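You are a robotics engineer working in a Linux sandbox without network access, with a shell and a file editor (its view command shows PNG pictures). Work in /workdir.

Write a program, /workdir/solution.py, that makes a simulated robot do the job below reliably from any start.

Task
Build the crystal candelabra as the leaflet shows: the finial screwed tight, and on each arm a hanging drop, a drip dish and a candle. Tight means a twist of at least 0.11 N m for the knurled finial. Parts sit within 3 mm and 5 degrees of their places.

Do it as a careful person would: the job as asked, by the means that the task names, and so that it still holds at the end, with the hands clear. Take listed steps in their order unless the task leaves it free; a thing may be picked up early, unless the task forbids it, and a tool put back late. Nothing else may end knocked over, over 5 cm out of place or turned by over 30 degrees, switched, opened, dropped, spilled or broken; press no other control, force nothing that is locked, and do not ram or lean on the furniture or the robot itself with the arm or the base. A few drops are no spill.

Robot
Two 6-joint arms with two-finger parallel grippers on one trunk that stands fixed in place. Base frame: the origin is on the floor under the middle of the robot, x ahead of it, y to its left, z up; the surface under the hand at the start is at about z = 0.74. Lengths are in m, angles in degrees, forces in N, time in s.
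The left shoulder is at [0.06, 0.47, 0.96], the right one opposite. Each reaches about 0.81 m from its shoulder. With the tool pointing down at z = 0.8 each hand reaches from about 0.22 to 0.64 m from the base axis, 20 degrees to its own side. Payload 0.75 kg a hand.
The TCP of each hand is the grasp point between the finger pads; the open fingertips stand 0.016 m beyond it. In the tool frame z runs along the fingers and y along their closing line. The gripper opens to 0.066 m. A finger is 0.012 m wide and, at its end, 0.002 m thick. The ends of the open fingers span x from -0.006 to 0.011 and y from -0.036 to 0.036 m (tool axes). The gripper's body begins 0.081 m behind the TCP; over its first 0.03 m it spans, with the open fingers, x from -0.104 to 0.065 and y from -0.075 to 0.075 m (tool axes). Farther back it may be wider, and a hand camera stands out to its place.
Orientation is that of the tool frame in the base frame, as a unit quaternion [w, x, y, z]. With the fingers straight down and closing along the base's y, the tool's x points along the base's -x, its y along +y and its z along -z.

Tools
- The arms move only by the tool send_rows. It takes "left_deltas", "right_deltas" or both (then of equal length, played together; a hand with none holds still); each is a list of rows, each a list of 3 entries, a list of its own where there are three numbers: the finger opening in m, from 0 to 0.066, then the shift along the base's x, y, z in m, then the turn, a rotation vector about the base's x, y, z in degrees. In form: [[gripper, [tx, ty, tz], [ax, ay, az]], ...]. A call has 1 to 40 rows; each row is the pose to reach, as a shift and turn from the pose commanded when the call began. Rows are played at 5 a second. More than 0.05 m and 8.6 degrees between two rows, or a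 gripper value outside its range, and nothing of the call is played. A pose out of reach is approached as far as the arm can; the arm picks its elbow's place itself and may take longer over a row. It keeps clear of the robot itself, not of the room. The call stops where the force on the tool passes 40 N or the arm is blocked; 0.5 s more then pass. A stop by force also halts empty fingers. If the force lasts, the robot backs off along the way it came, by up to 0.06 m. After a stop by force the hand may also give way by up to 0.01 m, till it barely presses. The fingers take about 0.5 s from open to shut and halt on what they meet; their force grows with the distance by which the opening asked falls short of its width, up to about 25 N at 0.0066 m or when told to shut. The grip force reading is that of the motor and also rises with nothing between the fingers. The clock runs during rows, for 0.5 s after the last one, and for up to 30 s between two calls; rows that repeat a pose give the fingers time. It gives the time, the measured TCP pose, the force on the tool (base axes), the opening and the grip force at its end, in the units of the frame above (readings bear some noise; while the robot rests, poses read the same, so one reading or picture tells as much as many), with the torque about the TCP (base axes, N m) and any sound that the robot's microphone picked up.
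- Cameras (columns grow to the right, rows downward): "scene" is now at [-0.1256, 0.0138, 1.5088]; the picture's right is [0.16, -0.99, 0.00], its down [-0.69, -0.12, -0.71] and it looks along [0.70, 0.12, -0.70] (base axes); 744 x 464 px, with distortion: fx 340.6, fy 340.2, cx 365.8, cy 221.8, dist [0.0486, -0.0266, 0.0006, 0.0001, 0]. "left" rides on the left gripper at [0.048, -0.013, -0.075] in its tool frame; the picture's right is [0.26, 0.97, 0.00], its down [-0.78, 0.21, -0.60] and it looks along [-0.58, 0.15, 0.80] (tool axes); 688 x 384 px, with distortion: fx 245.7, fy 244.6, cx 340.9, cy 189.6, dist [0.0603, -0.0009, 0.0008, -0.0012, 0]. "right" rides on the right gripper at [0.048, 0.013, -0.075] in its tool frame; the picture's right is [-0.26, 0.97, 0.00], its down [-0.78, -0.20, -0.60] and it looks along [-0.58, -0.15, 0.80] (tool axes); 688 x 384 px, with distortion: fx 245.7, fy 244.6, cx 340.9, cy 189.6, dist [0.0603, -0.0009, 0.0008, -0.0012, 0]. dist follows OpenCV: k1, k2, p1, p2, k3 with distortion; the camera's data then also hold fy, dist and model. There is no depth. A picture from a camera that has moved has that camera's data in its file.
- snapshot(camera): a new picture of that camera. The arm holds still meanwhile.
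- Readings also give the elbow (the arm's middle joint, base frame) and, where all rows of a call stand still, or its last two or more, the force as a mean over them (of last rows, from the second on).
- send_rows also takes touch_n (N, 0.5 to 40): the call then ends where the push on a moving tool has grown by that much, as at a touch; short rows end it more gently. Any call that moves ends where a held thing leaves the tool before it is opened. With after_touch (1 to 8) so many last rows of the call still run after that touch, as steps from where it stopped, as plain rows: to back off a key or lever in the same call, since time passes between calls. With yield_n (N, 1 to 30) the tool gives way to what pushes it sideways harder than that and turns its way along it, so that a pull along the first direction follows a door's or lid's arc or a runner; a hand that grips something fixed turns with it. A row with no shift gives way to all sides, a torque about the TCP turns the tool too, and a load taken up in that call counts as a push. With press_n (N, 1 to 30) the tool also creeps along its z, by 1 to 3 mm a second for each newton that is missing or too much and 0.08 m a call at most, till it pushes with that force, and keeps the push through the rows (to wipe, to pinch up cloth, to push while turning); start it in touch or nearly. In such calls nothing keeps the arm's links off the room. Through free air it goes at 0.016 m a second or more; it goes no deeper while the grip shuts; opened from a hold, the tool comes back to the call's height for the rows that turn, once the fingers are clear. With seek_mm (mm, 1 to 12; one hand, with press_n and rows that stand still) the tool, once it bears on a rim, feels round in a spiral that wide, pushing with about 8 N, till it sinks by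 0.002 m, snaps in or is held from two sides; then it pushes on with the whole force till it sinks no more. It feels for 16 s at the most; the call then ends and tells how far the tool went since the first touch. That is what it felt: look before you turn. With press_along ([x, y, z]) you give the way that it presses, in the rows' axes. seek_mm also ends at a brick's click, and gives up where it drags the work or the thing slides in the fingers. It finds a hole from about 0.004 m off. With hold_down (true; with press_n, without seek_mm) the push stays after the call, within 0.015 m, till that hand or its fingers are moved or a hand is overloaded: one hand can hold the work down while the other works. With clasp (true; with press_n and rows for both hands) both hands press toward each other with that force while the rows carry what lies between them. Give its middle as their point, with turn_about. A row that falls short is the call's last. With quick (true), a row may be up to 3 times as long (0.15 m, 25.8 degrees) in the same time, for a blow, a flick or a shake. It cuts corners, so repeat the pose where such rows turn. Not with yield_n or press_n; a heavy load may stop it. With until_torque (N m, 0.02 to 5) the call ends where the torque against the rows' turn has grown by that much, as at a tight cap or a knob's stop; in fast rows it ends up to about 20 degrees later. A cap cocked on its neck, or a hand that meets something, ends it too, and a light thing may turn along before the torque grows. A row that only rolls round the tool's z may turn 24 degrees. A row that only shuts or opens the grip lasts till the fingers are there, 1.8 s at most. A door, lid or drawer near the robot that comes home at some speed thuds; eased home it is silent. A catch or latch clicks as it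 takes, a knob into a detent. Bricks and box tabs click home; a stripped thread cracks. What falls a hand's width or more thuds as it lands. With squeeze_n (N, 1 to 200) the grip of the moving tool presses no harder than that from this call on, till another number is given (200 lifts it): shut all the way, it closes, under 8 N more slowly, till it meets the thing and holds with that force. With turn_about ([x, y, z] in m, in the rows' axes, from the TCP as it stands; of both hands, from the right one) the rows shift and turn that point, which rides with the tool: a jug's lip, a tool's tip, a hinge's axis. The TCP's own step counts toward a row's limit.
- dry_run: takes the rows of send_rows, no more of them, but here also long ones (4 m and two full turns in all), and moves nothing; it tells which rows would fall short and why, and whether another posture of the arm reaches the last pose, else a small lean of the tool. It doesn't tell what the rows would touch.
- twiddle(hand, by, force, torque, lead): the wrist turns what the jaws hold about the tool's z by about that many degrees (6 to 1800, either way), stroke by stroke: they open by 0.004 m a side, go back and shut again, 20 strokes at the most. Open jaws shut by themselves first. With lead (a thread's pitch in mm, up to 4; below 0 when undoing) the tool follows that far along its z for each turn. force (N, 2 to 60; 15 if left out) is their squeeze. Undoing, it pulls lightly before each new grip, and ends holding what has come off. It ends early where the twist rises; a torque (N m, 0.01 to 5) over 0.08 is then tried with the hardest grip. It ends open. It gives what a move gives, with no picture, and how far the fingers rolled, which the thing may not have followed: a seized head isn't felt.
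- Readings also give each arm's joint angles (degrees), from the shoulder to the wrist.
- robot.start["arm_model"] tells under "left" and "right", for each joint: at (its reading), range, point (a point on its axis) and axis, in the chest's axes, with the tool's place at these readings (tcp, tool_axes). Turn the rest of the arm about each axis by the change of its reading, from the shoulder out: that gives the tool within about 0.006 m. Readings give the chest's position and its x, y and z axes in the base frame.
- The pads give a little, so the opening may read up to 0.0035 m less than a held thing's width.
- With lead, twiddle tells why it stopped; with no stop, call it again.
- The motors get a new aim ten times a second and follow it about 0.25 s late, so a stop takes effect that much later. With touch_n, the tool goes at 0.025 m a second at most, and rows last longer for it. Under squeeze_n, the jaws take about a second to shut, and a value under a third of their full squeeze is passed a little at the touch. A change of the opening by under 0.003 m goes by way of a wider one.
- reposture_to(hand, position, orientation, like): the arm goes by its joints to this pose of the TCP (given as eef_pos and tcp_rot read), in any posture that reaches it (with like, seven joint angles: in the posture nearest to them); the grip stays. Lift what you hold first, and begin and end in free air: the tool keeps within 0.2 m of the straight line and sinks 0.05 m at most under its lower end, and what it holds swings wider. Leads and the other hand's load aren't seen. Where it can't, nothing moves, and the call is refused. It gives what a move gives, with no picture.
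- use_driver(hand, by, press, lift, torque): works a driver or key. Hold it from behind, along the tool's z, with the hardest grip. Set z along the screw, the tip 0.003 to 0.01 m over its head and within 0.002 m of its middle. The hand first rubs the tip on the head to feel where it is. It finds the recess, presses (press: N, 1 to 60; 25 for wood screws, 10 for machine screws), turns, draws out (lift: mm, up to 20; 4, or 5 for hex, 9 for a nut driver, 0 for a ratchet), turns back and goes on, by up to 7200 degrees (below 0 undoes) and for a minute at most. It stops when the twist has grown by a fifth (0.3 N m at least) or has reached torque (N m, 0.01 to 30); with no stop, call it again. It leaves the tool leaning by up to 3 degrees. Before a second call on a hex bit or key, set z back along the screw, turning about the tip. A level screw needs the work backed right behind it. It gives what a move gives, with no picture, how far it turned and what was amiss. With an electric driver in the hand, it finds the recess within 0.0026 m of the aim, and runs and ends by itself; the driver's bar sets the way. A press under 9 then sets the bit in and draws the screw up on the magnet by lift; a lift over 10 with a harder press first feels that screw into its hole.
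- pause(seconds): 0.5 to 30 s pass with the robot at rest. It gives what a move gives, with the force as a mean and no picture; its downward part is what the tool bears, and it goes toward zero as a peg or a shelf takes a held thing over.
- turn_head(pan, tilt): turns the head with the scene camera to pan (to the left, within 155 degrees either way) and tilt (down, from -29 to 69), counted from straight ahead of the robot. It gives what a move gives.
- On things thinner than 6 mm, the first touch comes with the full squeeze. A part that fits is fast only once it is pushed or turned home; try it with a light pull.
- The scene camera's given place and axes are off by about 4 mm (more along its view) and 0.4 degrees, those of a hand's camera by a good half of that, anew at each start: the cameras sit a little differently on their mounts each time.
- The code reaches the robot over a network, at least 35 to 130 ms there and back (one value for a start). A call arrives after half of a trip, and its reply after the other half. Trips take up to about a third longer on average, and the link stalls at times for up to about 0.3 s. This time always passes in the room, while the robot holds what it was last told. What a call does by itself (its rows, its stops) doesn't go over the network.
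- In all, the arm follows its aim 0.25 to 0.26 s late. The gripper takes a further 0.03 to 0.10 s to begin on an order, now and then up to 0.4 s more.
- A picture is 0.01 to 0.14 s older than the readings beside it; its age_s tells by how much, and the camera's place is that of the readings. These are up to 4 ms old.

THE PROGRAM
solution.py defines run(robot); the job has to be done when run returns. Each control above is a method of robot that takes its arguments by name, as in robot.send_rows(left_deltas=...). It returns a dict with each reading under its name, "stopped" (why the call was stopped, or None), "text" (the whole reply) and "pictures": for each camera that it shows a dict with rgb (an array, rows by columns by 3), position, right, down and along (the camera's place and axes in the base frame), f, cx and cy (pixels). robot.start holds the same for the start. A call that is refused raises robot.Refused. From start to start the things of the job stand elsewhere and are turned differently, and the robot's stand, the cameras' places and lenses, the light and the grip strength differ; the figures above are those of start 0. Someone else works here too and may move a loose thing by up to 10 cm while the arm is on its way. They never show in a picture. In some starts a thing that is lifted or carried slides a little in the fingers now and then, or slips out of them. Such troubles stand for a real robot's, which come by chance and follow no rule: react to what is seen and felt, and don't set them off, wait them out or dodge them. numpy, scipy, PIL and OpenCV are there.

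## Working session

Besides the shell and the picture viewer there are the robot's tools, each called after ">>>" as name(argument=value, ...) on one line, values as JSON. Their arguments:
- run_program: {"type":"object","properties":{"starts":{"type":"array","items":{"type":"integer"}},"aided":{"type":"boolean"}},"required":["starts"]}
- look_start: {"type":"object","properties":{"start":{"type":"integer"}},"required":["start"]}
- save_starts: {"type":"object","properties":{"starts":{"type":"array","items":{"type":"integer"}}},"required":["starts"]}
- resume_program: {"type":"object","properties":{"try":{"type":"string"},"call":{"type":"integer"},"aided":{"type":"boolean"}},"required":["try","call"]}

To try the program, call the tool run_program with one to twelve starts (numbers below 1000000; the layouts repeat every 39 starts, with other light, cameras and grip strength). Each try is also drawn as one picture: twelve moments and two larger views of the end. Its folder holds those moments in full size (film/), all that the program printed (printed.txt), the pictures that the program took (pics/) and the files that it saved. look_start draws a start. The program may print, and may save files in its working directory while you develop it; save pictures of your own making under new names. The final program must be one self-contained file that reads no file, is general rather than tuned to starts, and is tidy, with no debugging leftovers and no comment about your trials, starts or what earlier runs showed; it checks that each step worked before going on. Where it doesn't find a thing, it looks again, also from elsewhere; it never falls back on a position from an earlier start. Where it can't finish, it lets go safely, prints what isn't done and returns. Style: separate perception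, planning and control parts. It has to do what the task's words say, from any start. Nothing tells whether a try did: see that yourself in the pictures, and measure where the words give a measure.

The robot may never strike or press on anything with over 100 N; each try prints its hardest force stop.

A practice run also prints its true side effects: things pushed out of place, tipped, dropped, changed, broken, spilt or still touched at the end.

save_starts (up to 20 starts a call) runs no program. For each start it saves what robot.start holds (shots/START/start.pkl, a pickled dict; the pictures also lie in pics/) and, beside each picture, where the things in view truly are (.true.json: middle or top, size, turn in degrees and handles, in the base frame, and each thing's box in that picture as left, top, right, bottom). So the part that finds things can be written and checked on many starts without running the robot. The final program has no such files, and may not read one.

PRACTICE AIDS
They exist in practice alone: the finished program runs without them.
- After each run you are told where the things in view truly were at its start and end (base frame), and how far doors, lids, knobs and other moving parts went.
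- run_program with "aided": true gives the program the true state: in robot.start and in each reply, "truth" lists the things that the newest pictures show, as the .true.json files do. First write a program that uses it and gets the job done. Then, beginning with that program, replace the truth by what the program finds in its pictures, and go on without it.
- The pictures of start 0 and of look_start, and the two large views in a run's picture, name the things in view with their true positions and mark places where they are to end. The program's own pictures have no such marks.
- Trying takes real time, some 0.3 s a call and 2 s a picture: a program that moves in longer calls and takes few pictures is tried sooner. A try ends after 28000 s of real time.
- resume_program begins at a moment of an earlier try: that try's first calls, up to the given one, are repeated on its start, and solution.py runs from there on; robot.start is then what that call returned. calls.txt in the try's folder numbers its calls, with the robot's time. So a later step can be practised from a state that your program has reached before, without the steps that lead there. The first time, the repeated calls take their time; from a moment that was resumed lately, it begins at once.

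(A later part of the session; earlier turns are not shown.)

```bash
cd /workdir && cat src/70_skills.py | sed -n 300,530p; cat src/60_control.py
```

```text
        seat.mendings += 1
        hand, _ = self.seize(self.planner.mendings(seat))
        placing, seat.part = Placing(seat.part, seat, hand.limb.frame), None
        self.work_in(hand, placing, removable)

    def work_in(self, hand, placing, removable):
        """Seats the held part under the eye of the other hand. If that fails, a removable part is taken back out."""
        try:
            if self.go_and_see(self.other(hand), self.planner.side_views(hand.limb, placing)):
                placing.witness = self.other(hand)
            self.watch(hand, placing)
            if not placing.entered and removable:
                self.enter(hand, placing)
            if placing.body.kind is not FINIAL:
                self.insert(hand, placing)
        except Setback:
            placing.seat.penalty += 0.5
            if hand.load is None:
                raise
            if removable:
                self.withdraw(hand, placing)
                raise
        self.leave(hand, placing)

    def leave(self, hand, placing):
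        """Lets go of a part on its seat, and looks at it."""
        body, seat, kind = placing.body, placing.seat, placing.body.kind
        short = max(-placing.offset @ way_in(kind) - 0.001, 0)
        self.world.attach(body, seat.base)
        self.world.place(body, seat.rest @ pose(-short * way_in(kind)), SEATED[kind], TIPS[kind] * (kind is DROP))
        seat.part, body.misses = body, 0
        self.unburden(seat.base)
        self.let_go(hand, min(hand.width + SPARE, WIDE_OPEN))
        seat.done = evident(body, self.look(hand, body, witness=placing.witness), 1) and seat.filled

    def unburden(self, base):
        """An arm that is no longer pushed falls back to its rest."""
        if base.kind is ARM:
            self.world.place(base, min([socket @ DROOP for socket in SOCKETS], key=lambda rest: length(rest - base.local)), AT_REST)

    def watch(self, hand, placing, pushing=False):
        """A look at the held part and its seat."""
        self.check_load(hand, placing.witness, placing.seat.base if pushing else None)
        if placing.seat.base.root.misses > 1:
            raise Setback("the stand is no longer where it was")
        if placing.body.misses > 3:
            raise Setback(f"the {placing.body.kind.name} does not show in the fingers")

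    def withdraw(self, hand, placing):
        """Takes the held part back along its way in, and looks anew how it lies in the fingers."""
        kind = placing.body.kind
        if kind is DROP:
            self.back_off(hand, (WAYS_IN[kind][0, 2] - placing.offset[2]) * Z)
        self.back_off(hand, -placing.way * max(placing.depth + WAITING, 0))
        self.unburden(placing.seat.base)
        placing.body.sure = False
        self.check_load(hand, placing.witness)

    def enter(self, hand, placing):
        """Sets the part's leading end on its opening with a light push, and circles until it has slipped in."""
        kind, drift = placing.body.kind, np.zeros(3)
        for attempt in range(5):
            if placing.depth > -HOVER / 2:
                hand.slide(shifted(hand.limb.frame, -(max(placing.depth, 0.002) + HOVER) * placing.way))
                self.unburden(placing.seat.base)
            hand.slide(placing.tool(short_of(kind, HOVER)))
            self.watch(hand, placing)
            if length(placing.aside) > 0.002:
                hand.slide(placing.tool(short_of(kind, HOVER)))
            past = 0.0025 * (kind is DROP) + 0.0005 * attempt
            descent = [placing.tool(short_of(kind, gap)) for gap in np.linspace(HOVER, -past, 4)[1:]]
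            radii = np.r_[0, np.linspace(0.6, 2.8 + 0.4 * attempt, 31), 1.5, 0] * MM
            tools = descent + list(shifted(descent[-1], spiral(placing.way, radii) - drift))
            forces = FEELS[kind] * np.r_[0, 0, 0, np.linspace(0.75, 1.25, 32), 1.5, 1.75] * (1 + attempt / 8)
            hand.press(tools, placing.tip, np.outer(forces, placing.way))
            self.watch(hand, placing, True)
            if placing.entered:
                return
            drift = np.clip(drift + 0.6 * placing.aside, -0.003, 0.003)
        raise Setback(f"the {kind.name} does not find its opening")

    def insert(self, hand, placing):
        """Works the part in stride by stride, circling a little so that it does not jam, and pushes it onto its seat."""
        kind, stalls = placing.body.kind, 0
        full = length(np.subtract(*WAYS_IN[kind]))
        while True:
            start = min(placing.depth, full - 0.002)
            goal = full if full - start < 1.3 * STRIDES[kind] else start + STRIDES[kind]
            depths = np.linspace(start, goal, 10 + int((goal - start) / 0.006) + 9 * stalls)
            tools = np.array([placing.tool(short_of(kind, -depth)) for depth in depths])
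            radii = (1.2 + 0.6 * stalls) * MM * np.minimum(np.arange(len(depths))[::-1] / 2, 1)
            forces = np.linspace(0.75 * FEELS[kind], PUSHES[kind] if goal == full else FEELS[kind], len(depths)) * (1 + stalls / 2)
            hand.press(shifted(tools, spiral(placing.way, radii)), placing.tip, np.outer(forces, placing.way))
            self.watch(hand, placing, True)
            stalls += placing.depth < start + 0.3 * (goal - start)
            if placing.depth > full - 0.0018 or stalls > 1 and placing.depth > full - 0.005:
                break
            if stalls > 2 or length(placing.aside) > 0.009:
                raise Setback(f"the {kind.name} sticks on its way in")
        if kind is DROP:
            self.hang(hand, placing)

    def hang(self, hand, placing):
        """Lowers a drop onto its fork, against the end of the slot."""
        for attempt in range(3):
            past = 0.001 * (1 + attempt) * way_in(DROP)
            tools = [placing.tool(past + height * Z) for height in np.linspace(max(placing.offset[2], 0.002), 0, 7)]
            with suppress(Setback):
                hand.press(tools, placing.tip, (0.5 + 0.2 * attempt) * (placing.way - np.outer(np.linspace(0, 1, 7) ** 3, Z)))
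            self.watch(hand, placing, True)
            if placing.offset[0] < 0.0012 and placing.offset[2] < 0.0025 and placing.body.frame[2, 2] > 0.94:
                return
        if placing.offset[0] > 0.005 or placing.offset[2] > 0.005:
            raise Setback("the drop does not come to hang")

    def screw(self, seat):
        """Runs the finial down with a light grip, stroke by stroke, and tightens it with a hard one."""
        finial, down = seat.part, False
        choice, _ = self.approach([(choice, finial) for choice in self.planner.screwings(finial)])
        hand = self.hands[choice.limb.side]
        try:
            self.look(hand, finial)
            hand.slide(backed(choice.tool, 0.015))
            self.look(hand, finial)
            if finial.misses > 1:
                raise Setback("the finial is not on the rod")
            hand.slide(choice.tool)
            half = self.planner.roll_range(hand.limb, [finial])
            for _ in range(int(THREAD / PITCH * 1.6 * 180 / half) + 4):
                stopped = self.stroke(hand, finial, half, down)
                if down and stopped:
                    seat.local = shifted(SEATS[FINIAL], -THREAD * Z)
                    self.world.place(finial, shifted(finial.local, (seat.local - finial.local)[:3, 3] / 2), SEATED[FINIAL])
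                    return
                down = stopped
            raise Setback("the finial does not get tight")
        finally:
            seat.done = False
            self.let_go(hand, 0.045)

    def stroke(self, hand, finial, half, hard):
        """Rolls the open hand back, grips the finial and turns it on; returns whether its twist stopped the hand."""
        place = finial.parent.frame @ pose(finial.local[2, 3] * Z)
        joints = hand.limb.joints_for(place @ SCREWING.frame)[0]
        hand.follow([np.r_[joints[:5], -half * handedness(hand.side)]])
        hand.settle(pose(apply(place, SCREWING.frame[:3, 3]), aligning(hand.limb.frame[:3, 2], -place[:3, 2])
                         @ hand.limb.frame[:3, :3]), 0.0012, 0.007 * Z, Z)
        hand.grip(0, squeeze_n=200 if hard else 7)
        gripped, start = hand.limb.opening > SCREWING.width - 0.005, hand.limb.joints[5]
        stopped = hand.roll(min(2 * half, 78), 2, 0, until_torque=TORQUE) if hard else hand.roll(2 * half, 8, 2.5, until_torque=0.07)
        height = finial.local[2, 3] - PITCH * abs(hand.limb.joints[5] - start) / 360
        finial.local = pose(max(height, SEATS[FINIAL][2, 3] - THREAD) * Z)
        hand.rest()
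        hand.grip(0.045, squeeze_n=200)
        if not gripped:
            raise Setback("the fingers missed the finial")
        return stopped is not None

    def confirm(self, seat):
        """Looks from several sides whether the part sits where it belongs; one that has come off counts as loose or lost."""
        body, pictures, sights = seat.part, [], []
        for distance in (0.19, 0.17, 0.15):
            pictures += self.inspect(body.middle, distance, 2, sights, body)
            found = evident(body, pictures, 2) or not pictures
            if found and (seat.filled or len(pictures) > 3):
                break
        if not found:
            rest, search = seat.base.frame @ seat.rest, Search(self.world, pictures, [body])
            found = search.reconsider(body, [rest, *search.lookalikes(body.kind, rest)[:1]]) > 0.48
        if not found or seat.empty:
            seat.part, body.sure = None, True
            self.world.attach(body, None)
            if not found:
                self.lose(body, "has come off")
            raise Setback(f"the {body.kind.name} is not on its seat")
        return seat.filled

    def slide_stand(self, stand, goal, holds):
        """Draws the stand over the table by its stem."""
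        hand, choice = self.seize(holds)
        held, pull = hand.limb.frame, 0.5 * DRAG
        stem = apply(inverse(held), apply(stand.frame @ choice.grasp.frame, PAD))
        try:
            for _ in range(16):
                here = apply(hand.limb.frame, stem)
                rest = (goal[:3, 3] - here) * [1, 1, 0]
                step = unit(rest) * min(length(rest), 0.02)
                if length(rest) < 0.007 or pull > 1.4 * DRAG or hand.limb.opening < NECK:
                    break
                if hand.haul(shifted(held, (here + step - apply(held, stem)) * [1, 1, 0]), pull * unit(rest) + RELIEF * Z):
                    break
                pull += 5 * np.clip(0.8 - (apply(hand.limb.frame, stem) - here) @ step / (step @ step), -0.6, 1)
        finally:
            hand.rest()
            stand.local = pose(np.r_[apply(hand.limb.frame, stem)[:2], stand.local[2, 3]], stand.local[:3, :3])
            self.world.loosen(stand, spread_of([6, 6, 0.01], [0.01, 0.01, 10]))
            stand.misses, self.planner.site = 1, None
            self.let_go(hand, choice.grasp.opening)
            self.find_turn(stand, self.overview())

    def find_turn(self, stand, picture):
        view = self.world.view(picture)
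        arms = [body for body in self.world.all(ARM) if body.parent is stand]
        stand.local = stand.local @ pose(turn=about(Z, arms_turn(view, stand, arms) if arms else socket_turn([view], stand)[0]))
        self.world.loosen(stand, spread_of([2, 2, 0.01], [0.01, 0.01, 4]))
        self.world.observe([picture])
        self.cover()

    def locate(self, stand, picture):
        view = self.world.view(picture, [body for body in self.world.bodies if body.root is stand])
        stand.local, stand.misses = pose(find_stand(view)[:3, 3], stand.local[:3, :3]), 1
        self.world.loosen(stand, spread_of([8, 8, 0.01], [0.01, 0.01, 1]))
        self.find_turn(stand, picture)

    def find_stand_again(self, stand):
        """If the stand is not in its place, finds it roughly so that the arms can get clear, and then well."""
        picture, before = self.glance(), stand.local
        if stand.misses:
            self.locate(stand, picture)
            if stand.misses:
                stand.local = before
            self.locate(stand, self.overview())


# ======================================================================================================================
# Control
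# ======================================================================================================================


class Setback(Exception):
    """A step did not work out; the job looks again and tries anew."""


def tool_reading(reply, side):
    return pose(reply[f"{side}_eef_pos"], Rotation.from_quat(np.roll(reply[f"{side}_tcp_rot"], -1)).as_matrix())


def posture_reading(reply, side):
    return joints_for(side, tool_reading(reply, side))[0], reply[f"{side}_opening"]


class Hand:
    """Moves one arm along joint paths and to precise frames, and works its gripper."""

    def __init__(self, rig, side):
        self.rig, self.side, self.limb = rig, side, rig.world.limbs[side]
        self.command, self.opening = self.limb.joints, WIDE_OPEN
        self.grasp, self.width = None, 0.0  # how the fingers last shut on something, and their opening then
        self.troubles = 0  # setbacks with what they hold
        start = rig.robot.start
        rig.world.mount_camera(side, inverse(tool_reading(start, side)) @ given_frame(start["pictures"][side]))

    @property
    def load(self):
        return self.rig.world.held_by(self.limb)

    def aim(self, joints, directions=0):
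        """The command at which the joints come to rest here, when they arrive in these directions."""
        return joints + lead(self.side, joints, directions, self.load.kind.weight if self.load else 0)

    def play(self, commands, **options):
        """Sends joint commands as rows; returns why the robot stopped, or None."""
        frames, reason = list(forward(self.side, np.array(commands))), None
        while frames and reason is None:
            origin, rows = forward(self.side, self.command), []
            while frames and len(rows) < 40 and (not rows or length(rows[-1][2]) < 140):
                step = difference(frames.pop(0), origin)
                rows.append([float(self.opening), step[:3].tolist(), np.degrees(step[3:]).tolist()])
            reply = self.rig.call("send_rows", **{f"{self.side}_deltas": rows}, **options)
            self.command, reason = commands[-len(frames) - 1], reply["stopped"]
            if reason is not None or "commanded pose is now" in reply["text"]:
                self.jump(self.aim(self.limb.joints))
        return reason

    def jump(self, joints):
        """Goes through free air by an absolute command, after which the command is known for sure."""
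        tool, self.command = forward(self.side, joints), self.limb.joints
        self.rig.call("reposture_to", hand=self.side, position=tool[:3, 3].tolist(), like=np.insert(joints, 2, 0).tolist(),
                      orientation=np.roll(Rotation.from_matrix(tool[:3, :3]).as_quat(), 1).tolist())
        self.command = joints

    def drive(self, commands):
        reason = self.play(commands)
        if reason is not None:
            raise Setback(f"the {self.side} arm stopped: {reason}")

    def follow(self, path, pace=0.035):
        """Leads the joints through the postures, at most pace metres a row, allowing for their friction."""
        last, commands, directions = self.limb.joints, [self.command], np.zeros(6)
        for goal in path:
            way = np.where(np.abs(goal - last) > 0.01, np.sign(goal - last), directions)
            if (way != directions).any():
                commands += between(self.side, commands[-1], self.aim(last, 0.8 * way), 0.04)
            commands += between(self.side, self.aim(last, way), self.aim(goal, way), pace)
            last, directions = goal, way
        self.drive(commands[1:] + commands[-1:] * 2 + [self.aim(last)])

    def postures(self, tools):
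        """The postures that take the true tool through these close-lying frames."""
        path, room = self.limb.joints_for(np.array(tools))
        if room.min() < -3.5 or np.abs(np.diff(np.r_[[self.limb.joints], path], axis=0)).max() > 30:
            raise Setback(f"the {self.side} arm cannot reach along the line")
        return path

    def slide(self, tool, pace=0.008):
        """Moves the true tool along a straight line to this frame."""
        start = self.limb.frame
        step = difference(tool, start)
        count = 1 + int(max(length(step[:3]) / 0.016, length(step[3:]) / 0.1))
        self.follow(self.postures([nudged(start, step * k / count) for k in range(1, count + 1)]), pace)

    def miss(self, tool, point=PAD):
        """How far a point of the tool is from where it would be with the tool at that frame."""
        return apply(self.limb.frame, point) - apply(tool, point)

    def settle(self, tool, tolerance, point=PAD, loose=np.zeros(3)):
        """Brings a point of the tool to its place; errors along the loose direction count less."""
        for _ in range(2):
            error = self.miss(tool, point)
            if length(error - 0.7 * loose * (error @ loose)) < tolerance and length(difference(self.limb.frame, tool)[3:]) < 0.014:
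                return
            self.slide(tool)

    def press(self, tools, point, forces):
        """Leads the tool through close-lying frames while a point of its load pushes with a force at each."""
        path = self.postures([turned_about(tool, rotation(np.cross(tool[:3, :3] @ (point - PAD), force) / PAD_STIFFNESS),
                                           apply(tool, PAD)) for tool, force in zip(tools, forces)])
        strains = np.array([strain(self.side, joints, point, force) for joints, force in zip(path, forces)])
        ways = np.clip(np.gradient(np.r_[[self.limb.joints], path + strains], axis=0)[1:] / 0.04, -1, 1)
        commands = [self.aim(joints, way) + extra for joints, way, extra in zip(path, ways, strains)]
        steps = zip([self.command] + commands, commands + commands[-1:])
        self.drive([row for start, goal in steps for row in between(self.side, start, goal, 0.02)])

    def haul(self, tool, force):
        """Draws a heavy thing toward this tool frame, with a force to spare for its friction; True if the arm stopped."""
        goal = self.postures([tool])[0]
        command = self.aim(goal, np.clip((goal - self.limb.joints) / 0.3, -1, 1)) + strain(self.side, goal, PAD, force)
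        return self.play(between(self.side, self.command, command, 0.007)) is not None

    def roll(self, degrees, pace, push, **options):
        """Turns the wrist clockwise as the hand sees it, while it pushes along its axis; returns why it stopped early, or None."""
        turns = np.linspace(0, degrees * handedness(self.side), int(abs(degrees) / pace) + 2)[1:]
        start = self.command + strain(self.side, self.limb.joints, PAD, push * self.limb.frame[:3, 2])
        return self.play(list(start + np.outer(turns, np.eye(6)[5])), **options)

    def rest(self):
        """Takes the pull off the joints, so that nothing springs when the fingers open."""
        self.play(between(self.side, self.command, self.aim(self.limb.joints), 0.02))

    def grip(self, opening, **options):
        self.opening = opening
        self.play([self.command] * 2, **options)


def between(side, start, goal, pace):
    """Postures from start to goal, so close that the tool moves at most pace metres and 6 degrees between two."""
    frames = forward(side, np.linspace(start, goal, 9))
    steps = np.array([difference(b, a) for a, b in zip(frames, frames[1:])])
    rows = 8 * max(np.linalg.norm(steps[:, :3], axis=1).max() / pace, np.linalg.norm(steps[:, 3:], axis=1).max() / 0.1,
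                   np.abs(goal - start).max() / 80)
    return list(np.linspace(start, goal, int(np.ceil(rows)) + 1)[1:]) or [goal]


class Rig:
    """The robot's calls, with every reading passed on to the world estimate."""

    def __init__(self, robot):
        self.robot = robot
        self.world = World({side: posture_reading(robot.start, side) for side in SIDES})
        self.hands = {side: Hand(self, side) for side in SIDES}

    def call(self, name, **arguments):
        try:
            reply = getattr(self.robot, name)(**arguments)
        except self.robot.Refused as refusal:
            raise Setback(f"the robot refused a move ({refusal})") from refusal
        self.world.set_postures({side: posture_reading(reply, side) for side in SIDES})
        return reply

    def picture(self, camera):
        data = self.robot.snapshot(camera=camera)["pictures"][camera]
        if camera not in self.world.cameras:
            self.world.mount_camera(camera, given_frame(data))
        return Picture(camera, data, self.world.postures())
```

```bash
cd /workdir && sed -n 1,340p src/50_planning.py
```

```text
# ======================================================================================================================
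# Planning
# ======================================================================================================================

STANDOFF = 0.06  # how far behind a grasp the hand waits and looks
LIFT = 0.05
HANDOVER_COST, RELAY_COST, CLEARING_COST = 2.5, 8, 5  # of changing grasp in the air or by way of the table; of moving a part aside
DRAG = 25  # N, about what it takes to slide the stand


def backed(tools, distance, way=Z):
    """Tool frames drawn back against a way that is given in their own axes."""
    return shifted(tools, -distance * tools[..., :3, :3] @ way)


def gripping(kind, frame, grasps):
    """The tool frames of each grasp at each spin of a part at this frame."""
    return frame @ kind.spins @ np.array([grasp.frame for grasp in grasps])[:, None]


def slants(count):
    """Small departures from a grasp, as frames in the tool's own, which the shutting fingers make up for."""
    steps = np.random.default_rng(0).uniform(-1, 1, (count, 6)) * [0.002, 0.001, 0.002, 0.16, 0.14, 0.16]
    return np.array([shifted(turned_about(np.eye(4), rotation(step[3:]), PAD), step[:3]) for step in steps])


def shortfall(value, wanted):
    """Nothing where the value is as wanted, and up to 1 as it falls to zero."""
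    return np.clip(1 - value / wanted, 0, 1)


def min_cost(options):
    return min([choice.cost for choice, _ in options], default=np.inf)


@dataclass
class Choice:
    cost: float
    limb: Limb
    grasp: Grasp
    tool: np.ndarray  # where the tool is when it grips or lets go
    seat: object = None
    way: np.ndarray = field(default_factory=lambda: Z)  # in which the hand comes in, in its own axes

    @property
    def standoff(self):
        return backed(self.tool, STANDOFF, self.way)


@dataclass(eq=False)
class Seat:
    """A place for a part on the stand or on an arm."""
    kind: Kind
    base: Body
    local: np.ndarray
    part: Body = None  # what was put there
    done: bool = False  # whether it has been seen to sit right
    mendings: int = 0
    penalty: float = 0.0

    @property
    def frame(self):
        return self.base.frame @ self.local

    @property
    def rest(self):
        """Where the part lies on the base once it is let go."""
        return self.local @ DROOP if self.kind is ARM else self.local

    @property
    def misfit(self):
        """How far the part's leading end is from its place, and by how many degrees the part leans."""
        error = inverse(self.rest) @ self.part.local
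        return apply(error, TIPS[self.kind]) - TIPS[self.kind], angle_between(error[:3, 2], Z)

    @property
    def filled(self):
        offset, lean = self.misfit
        return length(offset) < 0.004 and offset @ way_in(self.kind) > -0.0022 and lean < 5

    @property
    def empty(self):
        offset, lean = self.misfit
        return length(offset) > length(WAYS_IN[self.kind][0]) + 0.006 or lean > 35


class Placing:
    """A held part on its way into a seat, as both are now believed to be."""

    def __init__(self, body, seat, tool):
        self.body, self.seat = body, seat
        self.witness = None  # the free hand, once it watches from the side
        turn = (inverse(seat.frame) @ tool @ body.local)[:3, :3]
        self.spin = pose(turn=aligning(turn[:, 2], Z) @ turn if body.kind.round else np.eye(3))

    def tool(self, offset):
        """The tool frame that puts the part at this offset from its seat."""
        return self.seat.frame @ pose(offset) @ self.spin @ inverse(self.body.local)

    @property
    def tip(self):
        """The part's leading end in the tool frame."""
        return apply(self.body.local, TIPS[self.body.kind])

    @property
    def way(self):
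        return self.seat.frame[:3, :3] @ way_in(self.body.kind)

    @property
    def offset(self):
        tip = TIPS[self.body.kind]
        return apply(inverse(self.seat.frame) @ self.body.frame, tip) - tip

    @property
    def beyond(self):
        return self.seat.frame[:3, :3] @ (self.offset - WAYS_IN[self.body.kind][0])

    @property
    def depth(self):
        """How far the leading end has gone into its opening."""
        return self.beyond @ self.way

    @property
    def aside(self):
        """How far it is off its way in; a drop's stem may pass the fork at any height."""
        return (self.beyond - self.depth * self.way) * (1, 1, 0.4 if self.body.kind is DROP else 1)

    @property
    def entered(self):
        leeway = 0.002 if self.body.kind is FINIAL else 0.003 + np.clip(self.depth - 0.003, 0, 0.005)
        return length(self.aside) < leeway and self.depth > 0.002


class Room:
    """Free space: off the table, the leaflet and the robot's mounts, and not far outside the area between robot and work."""
    CORNER, STEP, SHAPE = np.array([-0.3, -1.0]), 0.01, (130, 200)

    def __init__(self):
        self.area, self.inside, self.floor = np.zeros(self.SHAPE, np.uint8), None, TABLE
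        self.leaflet = pose(10 * X)

    def cover(self, points):
        points = np.r_[points, [shoulder(side) for side in SIDES]]
        cells = np.rint((points[:, :2] - self.CORNER) / self.STEP).astype(np.int32)
        cv2.fillConvexPoly(self.area, cv2.convexHull(cells[:, ::-1].copy()), 1)
        self.inside = self.STEP * (ndimage.distance_transform_edt(self.area) - ndimage.distance_transform_edt(1 - self.area))

    def distance(self, points):
        x, y, z = points.T
        cells = np.clip(np.rint((points[:, :2] - self.CORNER) / self.STEP).astype(int), 0, np.array(self.SHAPE) - 1)
        zone = self.inside[cells[:, 0], cells[:, 1]] + np.minimum(0.04 + 0.5 * (z - TABLE), 0.12)
        platform = np.maximum(x - PLATFORM_EDGE, z - PLATFORM_TOP)
        mounts = np.maximum(np.hypot(x - 0.06, np.abs(y) - 0.47) - 0.11, z - 1.0)
        behind, across, up = apply(inverse(self.leaflet), points).T
        leaflet = np.max([-behind, np.abs(across) - LEAFLET_HALF, up - LEAFLET_HEIGHT], axis=0) - 0.008
        return np.min([z - self.floor, zone, platform, mounts, leaflet], axis=0)


class Planner:
    """Chooses grasps and collision-free ways in the world as it is believed to be."""

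    def __init__(self, world, room):
        self.world, self.room, self.failures = world, room, []
        self.site, self.random = None, np.random.default_rng(0)  # the site is where the stand is to be

    def loose(self, *kinds):
        return [body for body in self.world.all(*kinds) if body.parent is None]

    def solids(self, carrier=None, skip=()):
        """The things as (kind, frame), without those that move with the carrier, which is a limb or the stand."""
        return [(body.kind, body.frame) for body in self.world.bodies if body not in skip and body.root is not carrier]

    @staticmethod
    def gaps(centres, radii, solids, room=None):
        """For each set of spheres, the least gap to the solids and the room; wide gaps are not told exactly."""
        points, radii = centres.reshape(-1, 3), np.broadcast_to(radii, centres.shape[:-1]).ravel()
        gaps = np.full(len(points), 0.03) if room is None else room.distance(points) - radii
        low, high, squares = points.min(0), points.max(0), (points ** 2).sum(1)
        for kind, frame in solids:
            middle, reach = apply(frame, kind.mesh.middle), kind.mesh.radius + 0.03 + radii.max()
            if (middle > low - reach).all() and (middle < high + reach).all():
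                near = np.flatnonzero(squares - 2 * points @ middle + middle @ middle < reach ** 2)
                gaps[near] = np.minimum(gaps[near], kind.distance(apply(inverse(frame), points[near])) - radii[near])
        return gaps.reshape(centres.shape[:-1]).min(-1)

    def arm_gaps(self, limb, joints, opening, solids):
        """The arm's least gap to the room, the solids and its own forearm, for an array of postures."""
        centres, radii = limb.spheres(joints, opening)
        own = np.linalg.norm(centres[..., -7:-3, :] - centres[..., -11:-10, :], axis=-1).min(-1) - 0.066
        return np.minimum(self.gaps(centres, radii, solids, self.room), np.where(own > 0, 1, own))

    def travel_gaps(self, limb, joints, opening):
        """The least gap of the arm and its load to everything, the other arm included."""
        solids, held = self.solids(limb), self.world.held_by(limb)
        gaps = self.arm_gaps(limb, joints, opening, solids)
        centres, radii = limb.spheres(joints, opening)
        if held is not None:
            load = apply(limb.linkage(joints)[0] @ held.local, held.kind.shell)
            gaps = np.minimum(gaps, self.gaps(load, 0.002, solids, self.room))
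            centres, radii = np.concatenate([centres, load[:, ::3]], 1), np.r_[radii, np.full(load[:, ::3].shape[1], 0.008)]
        other = self.other(limb)
        return np.minimum(gaps, sphere_gaps(centres, radii, *other.spheres(other.joints, other.opening)))

    def other(self, limb):
        return next(other for other in self.world.limbs.values() if other is not limb)

    def way_out(self, limb, joints, opening, random):
        """Postures that lead in small steps from a narrow place into the open."""
        trail, gap = [joints], self.travel_gaps(limb, joints[None], opening)[0]
        while gap < 0.028 and len(trail) < 14:
            tool = limb.linkage(trail[-1])[0]
            steps = np.c_[0.009 * unit(random.normal(size=(60, 3)) + 0.5 * Z), 0.02 * random.normal(size=(60, 3))]
            steps = np.r_[steps, [np.r_[0.009 * way, 0, 0, 0] for way in (Z, -tool[:3, 2])]]
            options, room = limb.joints_for(np.array([nudged(tool, step) for step in steps]))
            gaps = np.where(room > min(joint_room(joints), 0) - 1, self.travel_gaps(limb, options, opening), -1)
            best = np.argmax(np.minimum(gaps, 0.03) + 0.2 * steps[:, :3] @ unit(Z - tool[:3, 2]))
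            if gaps[best] < gap - 0.0015:
                break
            gap = gaps[best]
            trail.append(options[best])
        return np.array(trail)

    def posts(self, limb, goal, opening):
        """Free postures for a way to be strung from: start, goal, the ends of ways out of both, those ways, and detours."""
        start, random = limb.joints, self.random
        trails = [self.way_out(limb, end, opening, random) for end in (start, goal)]
        shares = np.r_[np.zeros(40), np.ones(40), random.uniform(size=60)][:, None]
        rise, fold = random.uniform(2, 36, len(shares)), random.uniform(-0.5, 1.5, len(shares))
        detours = np.c_[0 * rise, -rise, fold * rise, 0 * rise, (1 - fold) * rise, 0 * rise]
        detours += random.normal(size=detours.shape) * [0.25, 0, 0, 0.4, 0.5, 0.3] * rise[:, None]
        detours = np.clip(start + shares * (goal - start) + detours, JOINT_LOW + 2, JOINT_HIGH - 2)
        hubs = np.array([start, goal] + [trail[-1] for trail in trails])
        tools = limb.linkage(hubs)[0][:, None]
        ways = np.r_[[Z], turns_about(2, np.arange(0, 360, 60)) @ (0.9, 0, 0.45)]
        exits = [exit for far in (0.04, 0.11) for exit in (shifted(tools, far * ways), backed(tools, far))]
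        exits, room = limb.joints_for(np.concatenate(exits, 1).reshape(-1, 4, 4))
        others = np.r_[exits[room > 0], detours]
        return np.concatenate([hubs, *[trail[1:-1] for trail in trails], others[self.travel_gaps(limb, others, opening) > 0.012]])

    def route(self, limb, goal, opening):
        """Postures that lead to the goal with room to spare, or None. Near its ends a way may be as narrow as they are."""
        posts = self.posts(limb, goal, opening)
        gaps, ends = self.travel_gaps(limb, posts, opening), limb.spheres(posts[:2], opening)[0][:, [0, -11]]
        if gaps[1] < -0.003:
            return None
        lengths = np.linalg.norm((posts[:, None] - posts) * [9, 9, 6, 3, 3, 1.5], axis=-1) * MM + 0.04
        linked = lengths <= np.sort(lengths, axis=1)[:, :10].max(1, keepdims=True)
        linked[:4, :4] = linked[:4, gaps > 0.028] = True

        @cache
        def clearance(a, b):
            joints = np.linspace(posts[a], posts[b], 2 + int(lengths[a, b] / 0.012))
            gone = np.linalg.norm(limb.spheres(joints, opening)[0][:, None, [0, -11]] - ends, axis=-1).max(-1)
            return self.travel_gaps(limb, joints, opening), gone

        def clear(a, b, margin, growth):
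            found, gone = clearance(min(a, b), max(a, b))
            return (found >= np.minimum((np.minimum(gaps - 0.002, 0.6 * gaps)[:2] + growth * gone).min(1), margin)).all()

        for margin, growth in ((0.025, 0.15), (0.015, 0.08), (0.009, 0.03)):
            graph = lengths * (linked | linked.T)
            while True:
                before = dijkstra(graph, indices=1, return_predecessors=True)[1]
                if before[0] < 0:
                    break
                path = [0]
                while path[-1] != 1:
                    path.append(before[path[-1]])
                blocked = [(a, b) for a, b in zip(path, path[1:]) if not clear(a, b, margin, growth)]
                if not blocked:
                    return posts[path[1:]]
                for a, b in blocked:
                    graph[a, b] = graph[b, a] = 0
        return None

    def rate(self, limb, grasps, stages, solids):
        """The cost of each grasp at each of its tool frames; these are the first of the stages that the hand must pass."""
        tools = stages[0]
        joints, room = limb.joints_for(np.array(stages))
        swing = np.abs(joints - joints[0]).max((0, -1))
        room = np.where(swing < 45, room.min(0), -1)
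        gaps = np.full(room.shape, -1.0)
        openings = np.array([grasp.opening for grasp in grasps])[:, None]
        for opening in np.unique(openings):
            chosen = np.argwhere((room > 1) & (openings == opening))
            gaps[tuple(chosen.T)] = 1
            for stage in joints:
                if len(chosen):
                    which = tuple(chosen.T)
                    gaps[which] = np.minimum(gaps[which], self.arm_gaps(limb, stage[which], opening, solids))
                    chosen = chosen[gaps[which] > 0.001]
        costs = (np.array([grasp.cost for grasp in grasps])[:, None] + 3 * shortfall(gaps, 0.012) ** 2
                 + 2 * shortfall(room, 14) ** 2 + swing / 40 + 0.4 * (1 + tools[..., 2, 2]) + 0.6 * np.maximum(tools[..., 2, 0], 0))
        return np.where(gaps > 0.001, costs, np.inf)

    @staticmethod
    def cheapest(limb, grasps, costs, tools, seat=None):
        """For each grasp, the best of its tool frames."""
        return [Choice(row.min(), limb, grasp, frames[row.argmin()], seat) for grasp, row, frames in zip(grasps, costs, tools)]

    def pickings(self, limb, body, solids):
        """For each grasp of the body's kind, the best way to take the body up with it."""
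        grasps = body.kind.grasps
        tools = gripping(body.kind, body.frame, grasps)
        stages = [tools, backed(tools, 0.025), backed(tools, STANDOFF), shifted(tools, LIFT * Z)]
        return self.cheapest(limb, grasps, self.rate(limb, grasps, stages, solids), tools)

    def tight_pickings(self, limb, body, solids):
        """The same for a narrow place: less wide open, a little askew, and coming in from behind or from above."""
        grasps = [replace(grasp, spare=0.011) for grasp in body.kind.grasps]
        tools = (gripping(body.kind, body.frame, grasps)[:, :, None] @ slants(20)).reshape(len(grasps), -1, 4, 4)
        axes = np.array([grasp.axis for grasp in grasps]) @ body.frame[:3, :3].T
        askew = 1 + 8 * np.abs(tools[..., :3, 1] @ axes[..., None])[..., 0]
        solids = solids + [(body.kind, body.frame)]
        behind, above = (self.cheapest(limb, grasps, askew + self.rate(limb, grasps, stages, solids), tools) for stages in (
            [backed(tools, far) for far in (0, 0.012, 0.03, STANDOFF)] + [shifted(tools, LIFT * Z)],
            [shifted(tools, far * Z) for far in (0, 0.012, 0.03, STANDOFF)]))
        return [a if a.cost <= b.cost else replace(b, way=-b.tool[2, :3]) for a, b in zip(behind, above)]

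    def placings(self, limb, kind, grasps, seats, solids):
        """For each grasp, the best way to put a part held so onto one of the seats."""
        options, camera = [], inverse(self.world.cameras[limb.side].local)
        tips = apply(camera @ inverse(np.array([grasp.frame for grasp in grasps])), TIPS[kind][None])[:, 0]
        unseen = ramp((np.abs(tips[:, :2]) / np.maximum(tips[:, 2:], MM) / [1.4, 0.78]).max(1), 0.6, 1)
        extra = (np.array([grasp.handicap for grasp in grasps]) + 1.2 * unseen)[:, None]
        for seat in seats:
            tools = gripping(kind, seat.frame, grasps)
            stages = [backed(tools, far) for far in (0, 0.02, 0.05)] + [
                shifted(tools, seat.frame[:3, :3] @ offset) for offset in (short_of(kind, WAITING), WAYS_IN[kind].mean(0))]
            cramped = self.room.distance(apply(seat.frame @ pose(short_of(kind, WAITING)), kind.shell)).min() < 0.002
            costs = self.rate(limb, grasps, stages, solids) + extra + (np.inf if cramped else seat.penalty)
            options.append(self.cheapest(limb, grasps, costs, tools, seat))
        return [min(row, key=lambda choice: choice.cost) for row in zip(*options)]

    def deliveries(self, limb, body, grasp, seats):
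        """The ways to put the held part onto each of the seats, the cheapest first."""
        held, solids = replace(grasp, frame=inverse(body.local), cost=0, spare=SPARE), self.solids(limb)
        choices = [self.placings(limb, body.kind, [held], [seat], solids)[0] for seat in seats]
```

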